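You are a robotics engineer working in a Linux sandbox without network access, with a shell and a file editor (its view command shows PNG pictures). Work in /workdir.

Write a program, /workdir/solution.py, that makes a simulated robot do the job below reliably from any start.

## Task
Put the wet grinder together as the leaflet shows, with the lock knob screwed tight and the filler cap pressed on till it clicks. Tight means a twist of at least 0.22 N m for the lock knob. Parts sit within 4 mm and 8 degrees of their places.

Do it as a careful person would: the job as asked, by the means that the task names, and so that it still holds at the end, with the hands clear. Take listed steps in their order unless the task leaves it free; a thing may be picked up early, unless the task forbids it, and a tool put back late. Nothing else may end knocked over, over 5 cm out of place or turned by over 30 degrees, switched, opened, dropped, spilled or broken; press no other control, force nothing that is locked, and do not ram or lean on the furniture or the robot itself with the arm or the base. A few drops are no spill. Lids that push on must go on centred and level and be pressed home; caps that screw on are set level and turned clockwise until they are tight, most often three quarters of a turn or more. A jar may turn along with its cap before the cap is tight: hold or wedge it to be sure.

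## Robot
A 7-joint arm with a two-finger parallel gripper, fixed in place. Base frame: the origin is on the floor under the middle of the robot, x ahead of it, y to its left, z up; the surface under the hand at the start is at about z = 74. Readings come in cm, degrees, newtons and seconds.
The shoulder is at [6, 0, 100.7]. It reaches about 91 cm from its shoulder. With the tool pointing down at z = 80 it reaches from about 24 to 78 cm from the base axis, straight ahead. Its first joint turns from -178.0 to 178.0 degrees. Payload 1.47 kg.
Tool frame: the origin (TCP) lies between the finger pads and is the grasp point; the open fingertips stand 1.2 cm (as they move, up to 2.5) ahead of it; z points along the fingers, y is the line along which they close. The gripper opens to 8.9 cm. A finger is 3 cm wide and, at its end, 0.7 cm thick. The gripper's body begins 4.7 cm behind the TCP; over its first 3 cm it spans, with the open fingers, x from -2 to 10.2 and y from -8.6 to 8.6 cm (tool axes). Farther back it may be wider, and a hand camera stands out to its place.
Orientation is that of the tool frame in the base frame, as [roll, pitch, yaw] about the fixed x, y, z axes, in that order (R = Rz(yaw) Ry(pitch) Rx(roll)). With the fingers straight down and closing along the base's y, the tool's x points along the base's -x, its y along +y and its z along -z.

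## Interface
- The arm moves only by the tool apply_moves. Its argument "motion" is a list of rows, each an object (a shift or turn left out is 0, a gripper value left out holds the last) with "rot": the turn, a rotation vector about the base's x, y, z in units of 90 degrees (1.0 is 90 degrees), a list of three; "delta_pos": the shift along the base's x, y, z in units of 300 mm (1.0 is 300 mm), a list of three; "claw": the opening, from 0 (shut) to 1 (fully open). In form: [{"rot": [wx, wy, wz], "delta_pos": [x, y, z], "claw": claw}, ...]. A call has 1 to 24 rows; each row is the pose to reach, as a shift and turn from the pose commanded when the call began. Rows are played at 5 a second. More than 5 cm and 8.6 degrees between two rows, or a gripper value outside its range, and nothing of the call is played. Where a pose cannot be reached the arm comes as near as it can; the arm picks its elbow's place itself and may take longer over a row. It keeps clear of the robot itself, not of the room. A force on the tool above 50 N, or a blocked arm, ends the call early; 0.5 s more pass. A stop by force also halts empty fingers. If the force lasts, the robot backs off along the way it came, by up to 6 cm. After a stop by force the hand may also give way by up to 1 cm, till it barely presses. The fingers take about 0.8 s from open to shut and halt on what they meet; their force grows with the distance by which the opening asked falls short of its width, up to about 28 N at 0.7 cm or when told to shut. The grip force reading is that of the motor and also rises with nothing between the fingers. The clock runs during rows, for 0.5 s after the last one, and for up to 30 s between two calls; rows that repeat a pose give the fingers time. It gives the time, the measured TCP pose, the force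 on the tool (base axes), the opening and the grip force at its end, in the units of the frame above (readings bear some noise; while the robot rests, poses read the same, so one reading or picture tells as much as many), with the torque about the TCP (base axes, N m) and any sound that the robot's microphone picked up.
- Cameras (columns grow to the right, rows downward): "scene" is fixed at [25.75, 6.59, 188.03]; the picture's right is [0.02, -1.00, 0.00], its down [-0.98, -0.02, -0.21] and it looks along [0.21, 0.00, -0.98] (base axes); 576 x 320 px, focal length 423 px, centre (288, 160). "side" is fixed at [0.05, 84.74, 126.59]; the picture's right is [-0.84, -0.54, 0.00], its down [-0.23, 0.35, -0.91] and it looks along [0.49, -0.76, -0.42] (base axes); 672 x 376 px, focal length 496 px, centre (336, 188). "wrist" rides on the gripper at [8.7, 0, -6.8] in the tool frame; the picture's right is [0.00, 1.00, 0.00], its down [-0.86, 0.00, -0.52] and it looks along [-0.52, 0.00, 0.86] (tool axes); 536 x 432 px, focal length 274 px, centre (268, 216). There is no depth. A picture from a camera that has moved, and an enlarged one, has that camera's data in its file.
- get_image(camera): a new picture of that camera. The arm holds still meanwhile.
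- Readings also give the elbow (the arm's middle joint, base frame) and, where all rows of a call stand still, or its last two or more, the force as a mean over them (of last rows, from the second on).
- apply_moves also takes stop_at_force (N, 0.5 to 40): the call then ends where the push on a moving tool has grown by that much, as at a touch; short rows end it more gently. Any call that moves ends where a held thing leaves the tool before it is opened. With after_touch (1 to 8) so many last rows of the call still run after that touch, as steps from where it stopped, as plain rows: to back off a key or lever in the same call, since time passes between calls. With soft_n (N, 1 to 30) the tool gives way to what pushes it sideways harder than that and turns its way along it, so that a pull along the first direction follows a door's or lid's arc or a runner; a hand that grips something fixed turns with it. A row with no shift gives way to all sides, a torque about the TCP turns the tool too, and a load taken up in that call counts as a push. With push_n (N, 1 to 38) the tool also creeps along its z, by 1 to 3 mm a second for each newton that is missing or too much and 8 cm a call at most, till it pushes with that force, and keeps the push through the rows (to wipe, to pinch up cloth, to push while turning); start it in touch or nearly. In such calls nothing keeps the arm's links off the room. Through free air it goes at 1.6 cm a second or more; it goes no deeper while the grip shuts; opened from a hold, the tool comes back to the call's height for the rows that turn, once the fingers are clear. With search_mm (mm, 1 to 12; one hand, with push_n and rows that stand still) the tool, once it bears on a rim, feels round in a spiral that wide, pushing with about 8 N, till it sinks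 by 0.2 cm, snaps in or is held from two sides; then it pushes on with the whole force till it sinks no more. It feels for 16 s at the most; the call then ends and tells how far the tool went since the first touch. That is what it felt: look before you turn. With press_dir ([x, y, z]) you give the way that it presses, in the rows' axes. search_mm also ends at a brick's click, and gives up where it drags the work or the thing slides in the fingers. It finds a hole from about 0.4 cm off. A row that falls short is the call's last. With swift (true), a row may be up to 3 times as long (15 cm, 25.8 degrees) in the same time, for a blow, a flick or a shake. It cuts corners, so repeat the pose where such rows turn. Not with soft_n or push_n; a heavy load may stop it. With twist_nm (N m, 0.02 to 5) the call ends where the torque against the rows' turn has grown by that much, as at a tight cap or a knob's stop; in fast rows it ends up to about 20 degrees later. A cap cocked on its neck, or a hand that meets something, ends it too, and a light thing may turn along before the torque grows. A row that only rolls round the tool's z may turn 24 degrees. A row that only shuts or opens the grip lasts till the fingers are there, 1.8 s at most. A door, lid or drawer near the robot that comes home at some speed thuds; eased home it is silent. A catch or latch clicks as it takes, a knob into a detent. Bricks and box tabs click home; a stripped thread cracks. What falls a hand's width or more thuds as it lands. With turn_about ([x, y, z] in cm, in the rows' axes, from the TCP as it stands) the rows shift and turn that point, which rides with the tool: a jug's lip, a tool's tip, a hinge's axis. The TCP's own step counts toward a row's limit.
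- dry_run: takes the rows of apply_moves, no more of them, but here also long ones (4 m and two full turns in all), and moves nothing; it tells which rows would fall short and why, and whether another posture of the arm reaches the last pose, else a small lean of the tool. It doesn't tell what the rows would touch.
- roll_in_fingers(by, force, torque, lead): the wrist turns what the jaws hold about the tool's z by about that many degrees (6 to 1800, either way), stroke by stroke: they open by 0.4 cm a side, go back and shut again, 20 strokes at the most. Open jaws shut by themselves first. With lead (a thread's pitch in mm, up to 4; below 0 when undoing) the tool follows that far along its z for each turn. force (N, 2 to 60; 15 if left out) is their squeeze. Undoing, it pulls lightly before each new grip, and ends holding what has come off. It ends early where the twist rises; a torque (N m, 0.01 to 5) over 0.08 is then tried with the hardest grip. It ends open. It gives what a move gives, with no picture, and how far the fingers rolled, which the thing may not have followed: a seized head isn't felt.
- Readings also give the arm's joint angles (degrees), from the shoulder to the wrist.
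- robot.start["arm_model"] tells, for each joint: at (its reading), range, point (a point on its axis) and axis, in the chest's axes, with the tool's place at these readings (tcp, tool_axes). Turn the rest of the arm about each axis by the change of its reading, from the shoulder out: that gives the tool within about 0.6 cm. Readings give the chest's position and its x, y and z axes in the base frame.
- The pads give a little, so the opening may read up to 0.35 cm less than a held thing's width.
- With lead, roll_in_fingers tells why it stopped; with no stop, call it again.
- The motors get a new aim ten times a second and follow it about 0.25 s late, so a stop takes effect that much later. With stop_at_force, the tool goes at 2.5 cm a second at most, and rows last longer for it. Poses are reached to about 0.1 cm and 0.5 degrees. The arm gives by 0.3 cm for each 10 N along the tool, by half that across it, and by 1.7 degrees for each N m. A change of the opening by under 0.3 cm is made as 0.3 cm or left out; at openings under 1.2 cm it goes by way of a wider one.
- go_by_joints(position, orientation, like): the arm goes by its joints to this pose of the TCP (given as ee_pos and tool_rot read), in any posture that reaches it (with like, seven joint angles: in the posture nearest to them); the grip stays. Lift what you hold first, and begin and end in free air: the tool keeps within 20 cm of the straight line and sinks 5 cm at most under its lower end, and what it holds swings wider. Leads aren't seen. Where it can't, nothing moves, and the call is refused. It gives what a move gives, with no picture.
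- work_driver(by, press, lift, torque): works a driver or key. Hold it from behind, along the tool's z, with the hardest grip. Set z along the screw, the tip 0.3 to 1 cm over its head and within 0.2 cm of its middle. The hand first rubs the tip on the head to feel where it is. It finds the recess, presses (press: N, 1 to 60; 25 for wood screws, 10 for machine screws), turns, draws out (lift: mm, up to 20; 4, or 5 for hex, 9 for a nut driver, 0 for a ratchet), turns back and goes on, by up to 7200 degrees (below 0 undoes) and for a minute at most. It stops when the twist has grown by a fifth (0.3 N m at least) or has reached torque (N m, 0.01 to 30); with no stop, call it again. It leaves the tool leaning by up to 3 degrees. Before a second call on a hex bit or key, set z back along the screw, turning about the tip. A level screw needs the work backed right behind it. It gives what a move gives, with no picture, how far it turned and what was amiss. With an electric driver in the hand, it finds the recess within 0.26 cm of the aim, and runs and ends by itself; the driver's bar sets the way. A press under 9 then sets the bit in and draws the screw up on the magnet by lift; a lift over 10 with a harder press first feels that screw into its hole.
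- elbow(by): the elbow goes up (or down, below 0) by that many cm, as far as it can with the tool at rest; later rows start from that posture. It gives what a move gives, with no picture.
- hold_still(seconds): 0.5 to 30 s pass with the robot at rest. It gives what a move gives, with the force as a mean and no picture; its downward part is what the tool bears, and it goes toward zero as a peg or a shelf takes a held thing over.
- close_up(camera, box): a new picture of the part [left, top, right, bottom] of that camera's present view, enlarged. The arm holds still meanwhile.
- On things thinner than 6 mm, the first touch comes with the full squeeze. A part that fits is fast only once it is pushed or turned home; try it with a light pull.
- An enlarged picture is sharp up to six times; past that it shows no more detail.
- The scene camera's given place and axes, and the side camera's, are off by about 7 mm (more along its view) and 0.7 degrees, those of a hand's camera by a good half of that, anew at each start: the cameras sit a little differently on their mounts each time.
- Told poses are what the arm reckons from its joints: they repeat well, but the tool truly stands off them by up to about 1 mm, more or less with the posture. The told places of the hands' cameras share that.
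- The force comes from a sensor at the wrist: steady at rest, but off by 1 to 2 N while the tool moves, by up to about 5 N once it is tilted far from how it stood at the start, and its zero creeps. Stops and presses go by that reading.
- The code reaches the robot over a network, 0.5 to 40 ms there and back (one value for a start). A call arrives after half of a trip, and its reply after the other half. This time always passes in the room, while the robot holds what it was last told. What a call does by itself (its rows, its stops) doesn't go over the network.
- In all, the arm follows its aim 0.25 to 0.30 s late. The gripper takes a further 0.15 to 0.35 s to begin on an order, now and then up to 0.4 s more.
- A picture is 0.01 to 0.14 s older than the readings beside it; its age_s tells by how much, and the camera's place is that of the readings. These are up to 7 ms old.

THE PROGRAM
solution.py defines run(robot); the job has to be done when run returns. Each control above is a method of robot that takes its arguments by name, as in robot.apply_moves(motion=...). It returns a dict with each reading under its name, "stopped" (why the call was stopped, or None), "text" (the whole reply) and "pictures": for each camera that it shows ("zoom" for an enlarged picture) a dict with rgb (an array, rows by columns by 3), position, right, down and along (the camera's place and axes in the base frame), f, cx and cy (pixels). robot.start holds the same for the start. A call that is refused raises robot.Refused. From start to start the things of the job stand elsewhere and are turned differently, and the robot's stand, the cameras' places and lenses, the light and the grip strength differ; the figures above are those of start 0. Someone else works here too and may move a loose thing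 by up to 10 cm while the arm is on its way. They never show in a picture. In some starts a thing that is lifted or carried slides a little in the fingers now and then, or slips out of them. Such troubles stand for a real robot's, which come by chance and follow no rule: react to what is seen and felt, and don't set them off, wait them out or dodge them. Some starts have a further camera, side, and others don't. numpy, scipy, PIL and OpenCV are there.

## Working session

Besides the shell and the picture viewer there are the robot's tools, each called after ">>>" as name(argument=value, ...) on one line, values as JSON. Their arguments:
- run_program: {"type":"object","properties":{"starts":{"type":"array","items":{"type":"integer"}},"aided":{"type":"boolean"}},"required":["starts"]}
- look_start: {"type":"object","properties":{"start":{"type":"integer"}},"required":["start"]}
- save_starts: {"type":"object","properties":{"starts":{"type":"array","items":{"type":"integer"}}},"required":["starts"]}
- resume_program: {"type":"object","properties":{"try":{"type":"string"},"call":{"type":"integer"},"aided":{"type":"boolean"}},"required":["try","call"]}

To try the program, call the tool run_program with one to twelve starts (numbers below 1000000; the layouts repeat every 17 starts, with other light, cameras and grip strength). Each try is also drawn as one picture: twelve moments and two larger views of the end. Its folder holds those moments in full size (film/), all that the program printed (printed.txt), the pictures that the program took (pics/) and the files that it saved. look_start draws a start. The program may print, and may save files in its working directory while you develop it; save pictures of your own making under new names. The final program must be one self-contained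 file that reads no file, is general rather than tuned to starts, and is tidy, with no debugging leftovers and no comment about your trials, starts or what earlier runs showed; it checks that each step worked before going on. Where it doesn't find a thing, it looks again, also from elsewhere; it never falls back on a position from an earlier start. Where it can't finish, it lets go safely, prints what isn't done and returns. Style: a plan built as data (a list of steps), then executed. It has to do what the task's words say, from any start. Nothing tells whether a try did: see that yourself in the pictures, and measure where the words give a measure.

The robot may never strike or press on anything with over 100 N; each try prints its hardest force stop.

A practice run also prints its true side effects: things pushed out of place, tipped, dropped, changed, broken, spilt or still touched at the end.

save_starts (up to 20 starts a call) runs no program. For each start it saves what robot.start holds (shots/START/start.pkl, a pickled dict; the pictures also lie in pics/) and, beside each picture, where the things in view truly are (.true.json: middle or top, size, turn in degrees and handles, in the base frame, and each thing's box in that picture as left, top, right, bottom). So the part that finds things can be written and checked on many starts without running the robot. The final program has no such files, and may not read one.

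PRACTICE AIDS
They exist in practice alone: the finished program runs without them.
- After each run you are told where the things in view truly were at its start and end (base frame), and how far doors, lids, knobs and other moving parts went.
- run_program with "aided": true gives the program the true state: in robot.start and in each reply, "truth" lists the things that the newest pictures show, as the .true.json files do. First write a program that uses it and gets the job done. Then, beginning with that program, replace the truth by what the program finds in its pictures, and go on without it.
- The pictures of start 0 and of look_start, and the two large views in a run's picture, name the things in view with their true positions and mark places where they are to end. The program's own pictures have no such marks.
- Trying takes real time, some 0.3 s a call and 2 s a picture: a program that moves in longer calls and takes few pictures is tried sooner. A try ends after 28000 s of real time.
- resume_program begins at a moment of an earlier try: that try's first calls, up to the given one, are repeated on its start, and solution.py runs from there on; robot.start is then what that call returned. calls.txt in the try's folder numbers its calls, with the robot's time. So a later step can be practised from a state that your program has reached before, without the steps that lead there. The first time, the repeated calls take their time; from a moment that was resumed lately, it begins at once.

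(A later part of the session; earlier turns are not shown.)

View /workdir/start0/pics/000_scene.png

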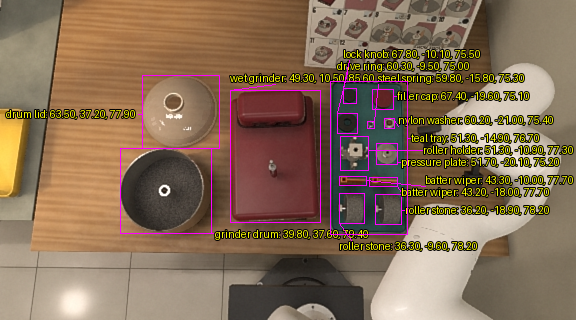

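View /workdir/start0/pics/000_wrist.png

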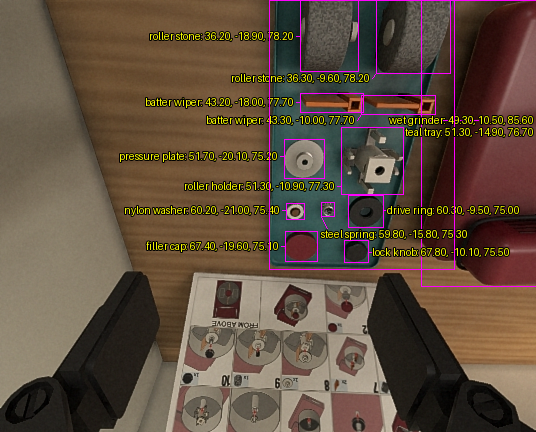

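View /workdir/dev/sheet_scene.png

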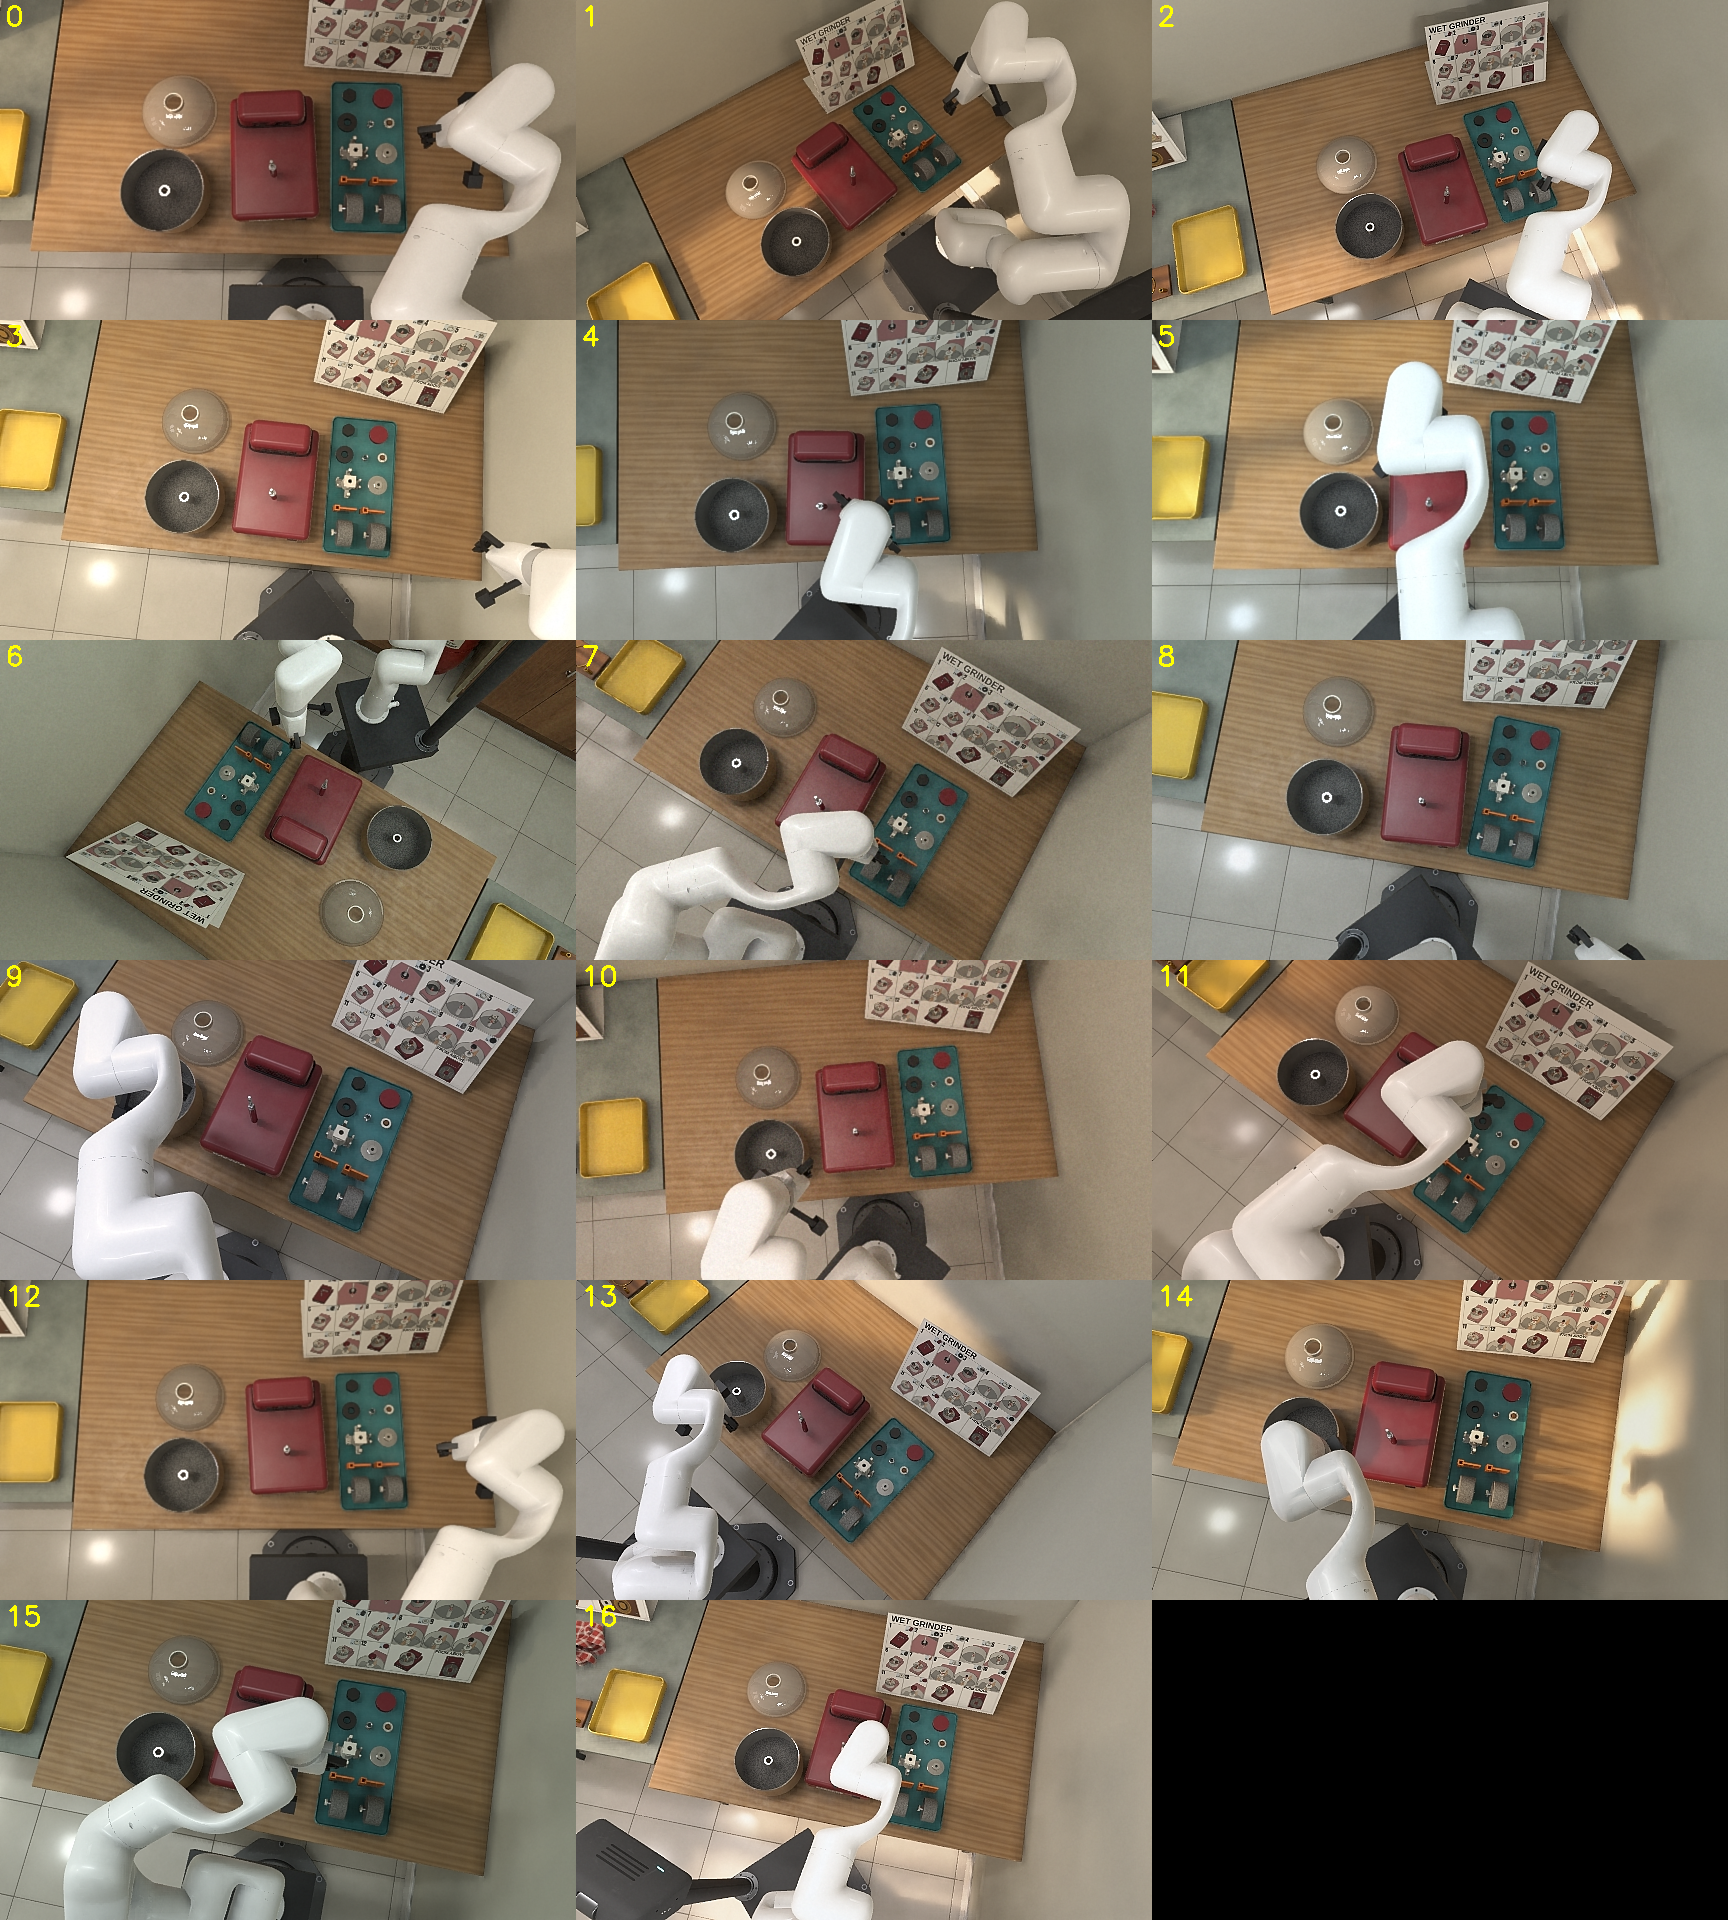

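View /workdir/dev/leaf.png

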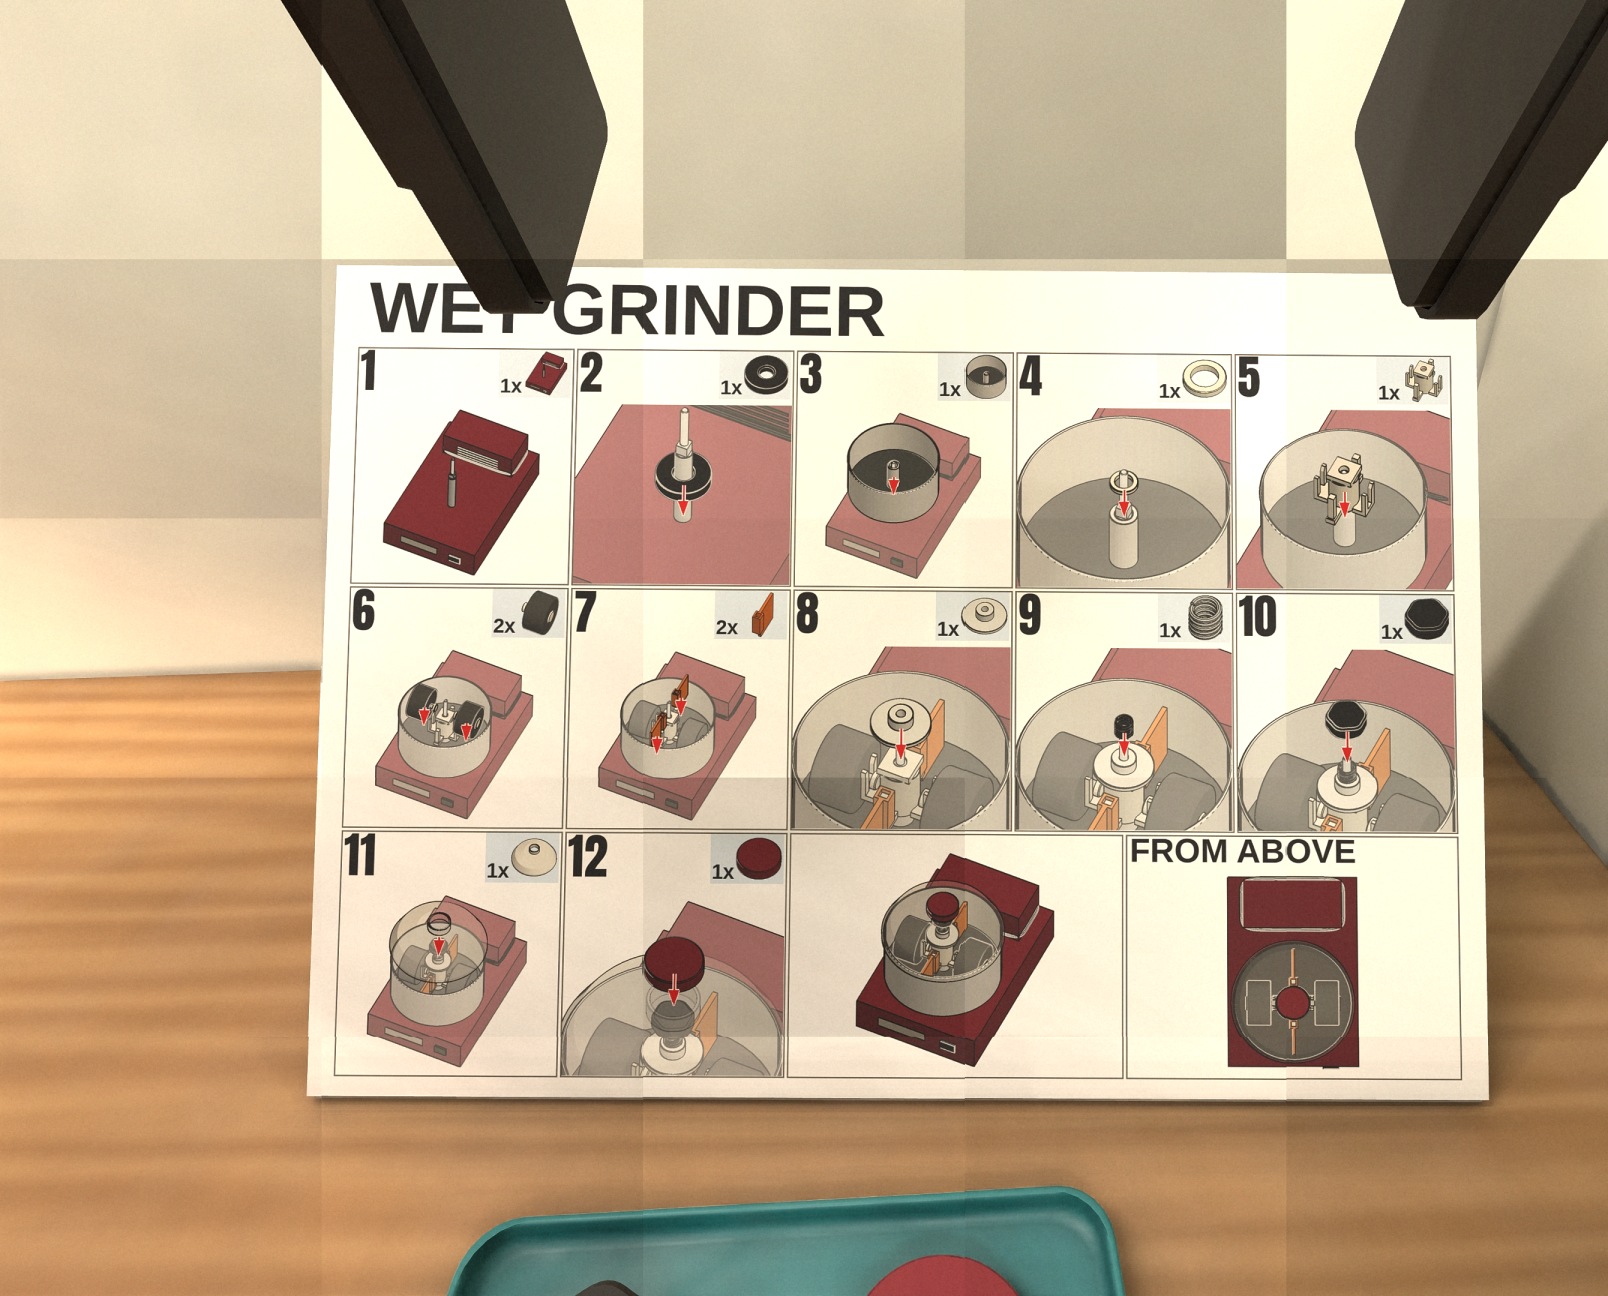

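```bash
cd /workdir; cat dev/m1.py dev/m2.py dev/m3.py dev/cal0.py; ls runs/006_start0 runs/008_start0 | head -150; ls shots/0 shots/0/pics; cat shots/0/pics/*scene*.true.json | head -60
```

```text
from geo import *
D='../runs/008_start0/'
P=pickle.load(open('P0.pkl','rb')); he=np.array([P['h%d'%i] for i in range(6)])
def T(pts,s=536/300,frame=None):
    X=tri([load(D+n+'.pkl') for n,_,_ in pts],he,[(u*s,v*s) for _,u,v in pts])
    return X if frame is None else local(X,*frame)
fr=(P['hx'],P['hy'],P['hz'],P['ha'])
print('peg',T([('holder_2',238,140),('holder_3',57,133)],frame=fr))
print('prong',T([('holder_3',180,52),('holder_2',126,195)],frame=fr))
print('prong',T([('holder_7',52,55+240-242),('holder_3',123,198)],frame=fr))
print('tip',T([('tip_0',137,221),('tip_1',203,168),('tip_2',60,171),('tip_3',140,205)]))
print('sq top edge',T([('sq_4',172,429-241),('sq_1',160,131)]))
print('tube',T([('tube_0',143,605-482),('tube_3',146,605-482)]))
print('button',T([('stone_2',170,365-290),('stone_6',177,360-290)],536/360))
print('button2',T([('stone2_2',170,75),('stone2_6',177,80)],536/360))
print('sleeve',T([('wiper_0',83,766-580),('wiper_1',78,735-580),('wiper_6',186,699-580),('wiper_8',166,835-580)],536/360))
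print('blade end',T([('wiper_0',272,764-580),('wiper_1',273,738-580),('wiper_6',178,850-580),('wiper_8',156,686-580)],536/360))
from geo import *
import io,contextlib
D='../runs/008_start0/'
P0=pickle.load(open('P0.pkl','rb'))
H={k:P0[k] for k in P0 if k[0]=='h' and k[1].isdigit()}
ALL=[]
def go(pat,fn,first,rngs=(14,10,6,4),fix=(),**init):
    P=dict(H); P.update(init)
    def f(P,C):
        fr=(P['x'],P['y'],P['z'],P.get('a',0)); return place(fn(P,local(C,*fr)),*fr)
    obs=[(load(g),f) for q in pat.split() for g in sorted(glob.glob(D+q+'.pkl'))]
    fit(P,first,obs,[25,15],verbose=False)
    fit(P,[k for k in init if k not in fix],obs,rngs,verbose=False,prior={k:(v,1.) for k,v in init.items()})
    print(pat,{k:round(float(P[k]),3) for k in init})
    for p,_ in obs[:3]: ALL.append((p,(lambda P_,C,P=P,f=f: f(P,C))))
    return P
xy=['x','y']
def hexa(r,z,h=.55):
    return np.vstack([place(line([r,-h,z],[r,h,z],5),0,0,0,30+60*i) for i in range(6)])
go('ring_[0347]',lambda P,C:np.vstack([circ(P['ro'],0),circ(P['rc'],0)]),xy,x=60.4,y=-9.5,z=75.68,ro=2.6,rc=1.1)
go('plate_[02347]',lambda P,C:np.vstack([circ(P['ro'],P['dz']),circ(P['rb'],0),circ(P['rh'],0,20)]),xy,x=51.8,y=-20.1,z=76.18,ro=2.8,dz=-1.2,rb=1.15,rh=.45)
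go('cap_[347]',lambda P,C:circ(P['ro'],0),xy,x=67.5,y=-19.6,z=75.8,ro=2.8)
go('knob_[347]',lambda P,C:hexa(P['r'],0),xy,x=67.9,y=-10.1,z=76.6,r=1.68,a=-1)
go('spring_[037]',lambda P,C:np.vstack([circ(P['ro'],0),circ(P['ri'],0)]),xy,x=59.9,y=-15.8,z=76.15,ro=.87,ri=.62)
go('tube_?',lambda P,C:np.vstack([circ(P['ro'],0),circ(P['ri'],0)]),xy,x=39.92,y=37.62,z=82.5,ro=1.3,ri=.85)
go('neck_?',lambda P,C:np.vstack([circ(P['ro'],0),circ(P['ri'],0)]),xy,x=63.6,y=37.2,z=81.85,ro=2.5,ri=2.15)
go('wtube?',lambda P,C:circ(P['ro'],0,80),xy,rngs=(4,3),x=39.92,y=37.62,z=84.85,ro=10.1)
go('tip_[013]',lambda P,C:np.vstack([circ(P['rt'],0,20),sil([0,0,-.4],[0,0,-3],P['rs'],C)]),['z'],x=44.414,y=10.259,z=97.333,rt=.28,rs=.4)
def far(C): return np.degrees(np.arctan2(C[1],C[0]))
go('sq_[0124]',lambda P,C:np.vstack([circ(P['r'],0,20,a0=far(C)-100,a1=far(C)+100),sil([0,0,-.2],[0,0,-2],P['r2'],C)]),['z'],x=44.414,y=10.259,z=91.0,r=.8,r2=.8)
go('foot_[0145]',lambda P,C:np.vstack([circ(.8,0,20,a0=far(C)-80,a1=far(C)+80)]),['z'],fix=xy,x=44.414,y=10.259,z=82)
go('wiper_[1680]',lambda P,C:np.vstack([rect(P['so'],P['so'],0),rect(P['si'],P['si'],0),line([P['t'],-1,P['dz']],[P['t'],-5,P['dz']]),line([-P['t'],-1,P['dz']],[-P['t'],-5,P['dz']]),line([-.15,-P['L'],P['dz']],[.15,-P['L'],P['dz']],3)]),xy,x=43.441,y=-7.669,z=81.1,a=-.7,so=.75,si=.48,t=.25,dz=-.1,L=5.6)
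go('holder_[03727]',lambda P,C:np.vstack([rect(1.636,1.636,0)]+[rect(P['ph'],P['ph'],P['pz'],(s*P['px'],0),3,.3) for s in(1,-1)]+[rect(P['fa'],P['fb'],P['fz'],(s*P['fx'],t*P['fy']),3,.3) for s in(1,-1) for t in(1,-1)]),xy,rngs=(8,6,4),x=51.43,y=-10.91,z=80.374,a=-.7,px=3.63,pz=-1.35,ph=.38,fx=1.0,fy=3.2,fz=-1.86,fa=.2,fb=.25)
draw(H,ALL,'m1.png',8,240)
exec(open('m2.py').read().split("go('ring")[0])
def ycirc(r,y,n=30,a0=0,a1=360):
    M=circ(r,y,n,a0=a0,a1=a1); return M[:,[0,2,1,3,5,4]]
def stone(P,C):
    s=np.sign(C[1]); up=np.degrees(np.arctan2(C[2],C[0]))
    L=[sil([0,-1.7,0],[0,1.7,0],P['r'],C,8), ycirc(P['re'],-s*P['hw'],20,up-60,up+60)]
    if C[1]>2.5: L+=[ycirc(P['rb'],P['yb'],20), ycirc(P['rb2'],P['yb2'],8,up-70,up+70)]
    if C[1]<-3: L+=[ycirc(P['rc'],P['yc'],20)]
    if abs(C[1])<8: L+=[ycirc(P['re'],s*P['hw'],20,up-60,up+60)] if abs(C[1])<2.5 else []
    return np.vstack(L)
go('stone_[268]',stone,xy,x=36.45,y=-10.25,z=78.27,a=-.7,r=3.8,re=3.7,hw=2.1,rb=.8,yb=3.5,rb2=.9,yb2=3.05,rc=1.1,yc=-2.25)
go('stone2_[168]',stone,xy,x=36.35,y=-19.55,z=78.27,a=-.7,r=3.8,re=3.7,hw=2.1,rb=.8,yb=3.5,rb2=.9,yb2=3.05,rc=1.1,yc=-2.25)
draw(H,ALL,'m1.png',3,536)
# gripper: resample the side pictures onto tool planes
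out=[]
for k,ax in [(0,1),(1,1),(2,1),(5,0)]:
    p=load(D+f'grip_{k}.pkl'); R=Rot.from_euler('xyz',p['tool_rot'],degrees=True).as_matrix(); s=22
    u,z=np.meshgrid(np.arange(-12*s,12*s)/s*(1 if ax==0 else 1),np.arange(-16*s,4*s)/s)
    X=np.array(p['ee_pos'])+u[...,None]*R[:,ax]+z[...,None]*R[:,2]
    q=proj(p,np.zeros(6),X).astype(np.float32); im=cv2.remap(p['rgb'][:,:,::-1],q[...,0],q[...,1],cv2.INTER_LINEAR)
    im=cv2.convertScaleAbs(im,alpha=1.2,beta=20)
    for i in range(-12,13,2): cv2.line(im,((i+12)*s,0),((i+12)*s,20*s),(0,200,0) if i else (0,0,255),1); cv2.putText(im,str(i),((i+12)*s+2,20*s-3),0,.35,(255,0,0))
    for i in range(-16,5,2): cv2.line(im,(0,(i+16)*s),(24*s,(i+16)*s),(0,200,0) if i else (0,0,255),1); cv2.putText(im,str(i),(2,(i+16)*s-2),0,.35,(255,0,0))
    out.append(im); print(k,R.T@(p['position']-p['ee_pos']))
cv2.imwrite('m2.png',np.vstack([np.hstack(out[:2]),np.hstack(out[2:])]))
from geo import *
D='../runs/008_start0/'
P={'h%d'%i:0. for i in range(6)}
P.update(hx=51.3,hy=-10.9,hz=80.3,ha=-1,hs=1.4,hr=.55,wx=60.2,wy=-21,wz=75.7,wo=1.35,wi=.85)
hold=lambda P,C: place(np.vstack([rect(P['hs'],P['hs'],0),circ(P['hr'],0,20)]),P['hx'],P['hy'],P['hz'],P['ha'])
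wash=lambda P,C: place(np.vstack([circ(P['wo'],0),circ(P['wi'],0)]),P['wx'],P['wy'],P['wz'],0)
obs=[(load(f),hold) for f in sorted(glob.glob(D+'holder_?.pkl'))]
obs2=[(load(f),wash) for f in sorted(glob.glob(D+'washer_?.pkl'))]
H=['h%d'%i for i in range(6)]
pr={k:(0,3) for k in H}
fit(P,H+['hx','hy'],obs,[40,30,20,12],prior=pr)
fit(P,H+['hx','hy','hz','ha','hs','hr'],obs,[12,8,5],prior=pr)
fit(P,['wx','wy'],obs2,[30,20,12])
fit(P,list(P),obs+obs2,[12,8,5,5])
print({k:round(float(v),3) for k,v in P.items()})
draw(P,obs+obs2,'m1.png',6,300); pickle.dump(P,open('P0.pkl','wb'))
runs/006_start0:
calls.txt
cap_a.pkl
cap_a.png
cap_b.pkl
cap_b.png
cap_c.pkl
cap_c.png
drum_e.pkl
drum_e.png
film
film.png
holder_a.pkl
holder_a.png
holder_b.pkl
holder_b.png
holder_c.pkl
holder_c.png
knob_a.pkl
knob_a.png
knob_b.pkl
knob_b.png
knob_c.pkl
knob_c.png
lid_f.pkl
lid_f.png
pics
plate_a.pkl
plate_a.png
plate_b.pkl
plate_b.png
plate_c.pkl
plate_c.png
printed.txt
ring_a.pkl
ring_a.png
ring_b.pkl
ring_b.png
ring_c.pkl
ring_c.png
solution.py
spindle_d.pkl
spindle_d.png
spindle_d2.pkl
spindle_d2.png
spring_a.pkl
spring_a.png
spring_b.pkl
spring_b.png
spring_c.pkl
spring_c.png
stone_b.pkl
stone_b.png
stone_c.pkl
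stone_c.png
wa.pkl
wa.png
washer_a.pkl
washer_a.png
washer_b.pkl
washer_b.png
washer_c.pkl
washer_c.png
wb.pkl
wb.png
wc.pkl
wc.png
wd.pkl
wd.png
we.pkl
we.png
wf.pkl
wf.png
wiper_a.pkl
wiper_a.png
wiper_b.pkl
wiper_b.png
wiper_c.pkl
wiper_c.png

runs/008_start0:
calls.txt
cap_2.pkl
cap_2.png
cap_3.pkl
cap_3.png
cap_4.pkl
cap_4.png
cap_5.pkl
cap_5.png
cap_6.pkl
cap_6.png
cap_7.pkl
cap_7.png
film
film.png
foot_0.pkl
foot_0.png
foot_1.pkl
foot_1.png
foot_2.pkl
foot_2.png
foot_3.pkl
foot_3.png
foot_4.pkl
foot_4.png
foot_5.pkl
foot_5.png
grip_0.pkl
grip_0.png
grip_1.pkl
grip_1.png
grip_2.pkl
grip_2.png
grip_3.pkl
grip_3.png
grip_4.pkl
grip_4.png
grip_5.pkl
grip_5.png
holder_0.pkl
holder_0.png
holder_2.pkl
holder_2.png
holder_3.pkl
holder_3.png
holder_4.pkl
holder_4.png
holder_5.pkl
holder_5.png
holder_6.pkl
holder_6.png
holder_7.pkl
holder_7.png
holder_8.pkl
holder_8.png
knob_2.pkl
knob_2.png
knob_3.pkl
knob_3.png
knob_4.pkl
knob_4.png
knob_5.pkl
knob_5.png
knob_6.pkl
knob_6.png
knob_7.pkl
knob_7.png
neck_0.pkl
neck_0.png
shots/0:
pics
start.pkl

shots/0/pics:
000_scene.json
000_scene.png
000_scene.true.json
000_side.json
000_side.png
000_side.true.json
000_wrist.json
000_wrist.png
000_wrist.true.json
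{"time_s": 0.0, "things": [{"name": "wet grinder", "centre": [49.3, 10.5, 85.6], "size": [22.4, 33.1, 23.3], "yaw": -87.0, "tilt": 0, "foot_top_z": [74.0, 97.3], "box": [230, 90, 320, 222]}, {"name": "drive ring", "centre": [60.3, -9.5, 75.0], "size": [5.4, 5.1, 1.2], "yaw": -91.0, "tilt": 0, "foot_top_z": [74.4, 75.6], "box": [337, 113, 357, 133]}, {"name": "grinder drum", "centre": [39.8, 37.6, 79.4], "size": [20.4, 20.4, 10.8], "yaw": -88.0, "tilt": 0, "foot_top_z": [74.0, 84.8], "box": [120, 148, 211, 233]}, {"name": "nylon washer", "centre": [60.2, -21.0, 75.4], "size": [2.8, 2.6, 0.5], "yaw": -91.0, "tilt": 0, "foot_top_z": [75.2, 75.7], "box": [384, 118, 394, 128]}, {"name": "roller holder", "centre": [51.3, -10.9, 77.3], "size": [7.0, 8.4, 5.9], "yaw": -91.0, "tilt": 0, "foot_top_z": [74.4, 80.3], "box": [340, 136, 368, 170]}, {"name": "roller stone", "centre": [36.3, -9.6, 78.2], "size": [5.8, 7.6, 7.6], "yaw": -91.0, "tilt": 0, "foot_top_z": [74.4, 82.0], "box": [339, 193, 364, 223]}, {"name": "batter wiper", "centre": [43.3, -10.0, 77.7], "size": [1.5, 6.4, 6.6], "yaw": 179.0, "tilt": 0, "foot_top_z": [74.4, 81.0], "box": [339, 176, 366, 185]}, {"name": "roller stone", "centre": [36.2, -18.9, 78.2], "size": [5.8, 7.6, 7.6], "yaw": -91.0, "tilt": 0, "foot_top_z": [74.4, 82.0], "box": [375, 194, 401, 224]}, {"name": "batter wiper", "centre": [43.2, -18.0, 77.7], "size": [1.5, 6.4, 6.6], "yaw": 179.0, "tilt": 0, "foot_top_z": [74.4, 81.0], "box": [369, 177, 397, 186]}, {"name": "pressure plate", "centre": [51.7, -20.1, 75.2], "size": [5.8, 5.5, 1.7], "yaw": -91.0, "tilt": 0, "foot_top_z": [74.4, 76.1], "box": [376, 143, 397, 164]}, {"name": "steel spring", "centre": [59.8, -15.8, 75.3], "size": [1.8, 1.8, 1.8], "yaw": -91.0, "tilt": 0, "foot_top_z": [74.4, 76.2],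 "box": [367, 121, 374, 128]}, {"name": "drum lid", "centre": [63.5, 37.2, 77.9], "size": [21.5, 21.5, 7.8], "yaw": -94.0, "tilt": 0, "foot_top_z": [74.0, 81.8], "box": [142, 75, 219, 148]}, {"name": "lock knob", "centre": [67.8, -10.1, 75.5], "size": [3.8, 3.8, 2.3], "yaw": -91.0, "tilt": 0, "foot_top_z": [74.4, 76.7], "box": [343, 88, 356, 103]}, {"name": "filler cap", "centre": [67.4, -19.6, 75.1], "size": [5.6, 5.6, 1.4], "yaw": -91.0, "tilt": 0, "foot_top_z": [74.4, 75.8], "box": [372, 89, 393, 109]}, {"name": "teal tray", "centre": [51.3, -14.9, 76.7], "size": [20.0, 42.0, 5.4], "yaw": -91.0, "tilt": 0, "foot_top_z": [74.0, 79.4], "box": [330, 81, 407, 234]}]}
```

```bash
cd /workdir; cat dev/mont.py; ls runs/008_start0/*.png | xargs -n1 basename | tr '\n' ' '; echo; for r in 009 011 012 014 019 022; do ls runs/${r}_*/*.pkl | xargs -n1 basename | tr '\n' ' '; echo; done; D=runs/008_start0; python dev/mont.py dev/m1.png 6 300 $D/ring_0.png $D/washer_0.png $D/holder_0.png $D/stone_0.png $D/wiper_0.png $D/plate_0.png $D/spring_0.png $D/knob_2.png $D/cap_2.png $D/tube_0.png $D/neck_0.png $D/tip_0.png $D/tip_1.png $D/sq_0.png $D/sq_1.png $D/foot_0.png $D/stone_2.png $D/stone_6.png
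```

```text
import sys,cv2,numpy as np,os
out=sys.argv[1]; n=int(sys.argv[2]); W=int(sys.argv[3]); fs=sys.argv[4:]
l=[]
for f in fs:
    im=cv2.imread(f); H=int(W*432/536)
    s=min(W/im.shape[1],H/im.shape[0]); im=cv2.resize(im,None,fx=s,fy=s,interpolation=cv2.INTER_AREA)
    c=np.zeros((H,W,3),np.uint8); im=im[:H,:W]; c[:im.shape[0],:im.shape[1]]=im
    cv2.putText(c,os.path.basename(f)[:-4],(3,14),0,0.5,(0,255,255),1); l.append(c)
while len(l)%n: l.append(np.zeros_like(l[0]))
cv2.imwrite(out,np.vstack([np.hstack(l[i:i+n]) for i in range(0,len(l),n)]))
cap_2.png cap_3.png cap_4.png cap_5.png cap_6.png cap_7.png film.png foot_0.png foot_1.png foot_2.png foot_3.png foot_4.png foot_5.png grip_0.png grip_1.png grip_2.png grip_3.png grip_4.png grip_5.png holder_0.png holder_2.png holder_3.png holder_4.png holder_5.png holder_6.png holder_7.png holder_8.png knob_2.png knob_3.png knob_4.png knob_5.png knob_6.png knob_7.png neck_0.png neck_1.png neck_2.png plate_0.png plate_2.png plate_3.png plate_4.png plate_5.png plate_6.png plate_7.png plate_8.png ring_0.png ring_2.png ring_3.png ring_4.png ring_5.png ring_6.png ring_7.png ring_8.png spring_0.png spring_2.png spring_3.png spring_4.png spring_5.png spring_6.png spring_7.png spring_8.png sq_0.png sq_1.png sq_2.png sq_3.png sq_4.png sq_5.png stone2_0.png stone2_1.png stone2_2.png stone2_3.png stone2_6.png stone2_7.png stone2_8.png stone_0.png stone_1.png stone_2.png stone_3.png stone_5.png stone_6.png stone_7.png stone_8.png tip_0.png tip_1.png tip_2.png tip_3.png tube_0.png tube_1.png tube_2.png tube_3.png w0.png w1.png w2.png w3.png w4.png w5.png w6.png w7.png w8.png washer_0.png washer_2.png washer_3.png washer_4.png washer_5.png washer_6.png washer_7.png washer_8.png wiper_0.png wiper_1.png wiper_2.png wiper_3.png wiper_5.png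 wiper_6.png wiper_7.png wiper_8.png wneck0.png wneck1.png wneck2.png wneck3.png ws0.png ws1.png ws2.png ws3.png ws4.png ws5.png wtube0.png wtube1.png wtube2.png wtube3.png 
drum_hand.pkl drum_in.pkl drum_over.pkl drum_side.pkl drum_w.pkl drum_z.pkl holder_hand.pkl holder_in.pkl holder_over.pkl holder_side.pkl holder_w.pkl holder_z.pkl ring_hand.pkl ring_in.pkl ring_over.pkl ring_side.pkl ring_w.pkl ring_z.pkl washer_hand.pkl washer_in.pkl washer_over.pkl washer_side.pkl washer_w.pkl washer_z.pkl 
knob_hand.pkl knob_in.pkl knob_over.pkl knob_side.pkl plate_hand.pkl plate_in.pkl plate_over.pkl plate_side.pkl spring_hand.pkl spring_in.pkl spring_over.pkl spring_side.pkl spring_w.pkl spring_z.pkl stone1_hand.pkl stone1_in.pkl stone1_over.pkl stone1_side.pkl stone2_hand.pkl stone2_in.pkl stone2_over.pkl stone2_side.pkl stones_w.pkl stones_z.pkl wiper1_hand.pkl wiper1_in.pkl wiper1_over.pkl wiper1_side.pkl wiper2_hand.pkl wiper2_in.pkl wiper2_over.pkl wiper2_side.pkl wipers_w.pkl wipers_z.pkl 
hw.pkl hz.pkl knob_hand.pkl knob_in.pkl knob_over.pkl knob_side.pkl plate_hand.pkl plate_in.pkl plate_over.pkl plate_side.pkl pw.pkl pw2.pkl pz.pkl pz2.pkl spring_hand.pkl spring_in.pkl spring_over.pkl spring_side.pkl spring_w.pkl spring_z.pkl wiper1_hand.pkl wiper1_in.pkl wiper1_over.pkl wiper1_side.pkl wiper2_hand.pkl wiper2_in.pkl wiper2_over.pkl wiper2_side.pkl wipers_w.pkl wipers_z.pkl 
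end_side.pkl knob_hand.pkl knob_in.pkl knob_over.pkl knob_side.pkl knob_w.pkl knob_z.pkl roll0.pkl roll1.pkl roll2.pkl roll3.pkl roll_side0.pkl roll_side1.pkl roll_side2.pkl roll_side3.pkl spring_hand.pkl spring_in.pkl spring_over.pkl spring_side.pkl 
cap_hand.pkl cap_in.pkl cap_over.pkl cap_side.pkl cap_side2.pkl cap_side3.pkl cap_side4.pkl lid_hand.pkl lid_in.pkl lid_on_w.pkl lid_on_z.pkl lid_over.pkl lid_side.pkl lid_w.pkl lid_w2.pkl lid_z.pkl lid_z2.pkl 
cap_hand.pkl cap_in.pkl cap_over.pkl cap_side.pkl cap_side2.pkl cap_side3.pkl cap_side4.pkl lid_in.pkl lid_on_w.pkl lid_on_z.pkl lid_over.pkl lid_side.pkl 
```

View /workdir/dev/m1.png

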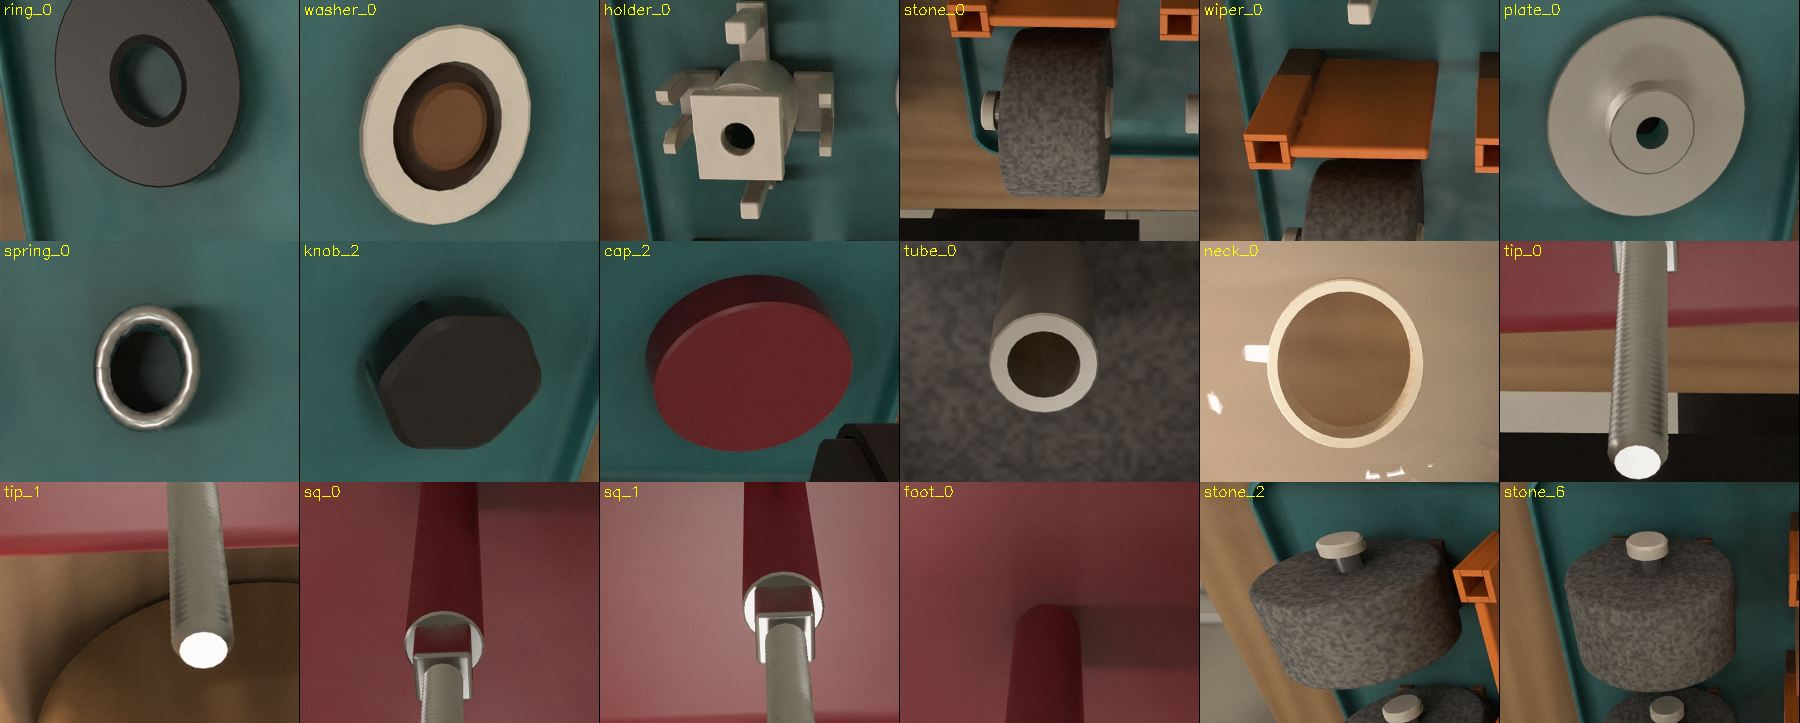

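```bash
cd /workdir; A=runs/009_start0; B=runs/011_start0; C=runs/019_start0; python dev/mont.py dev/m1.png 6 300 $A/ring_hand.png $A/drum_hand.png $A/washer_hand.png $A/holder_hand.png $B/stone1_hand.png $B/wiper1_hand.png $B/wiper2_hand.png $B/plate_hand.png $B/spring_hand.png $B/knob_hand.png $C/lid_hand.png $C/cap_hand.png  $A/ring_z.png $A/drum_z.png $A/washer_z.png $A/holder_z.png $B/stones_z.png runs/012_start0/wipers_z.png runs/012_start0/spring_z.png runs/014_start0/knob_z.png runs/022_start0/lid_on_z.png $B/stone1_over.png $B/wiper1_over.png $A/holder_over.png
```

```text
(no output)
```

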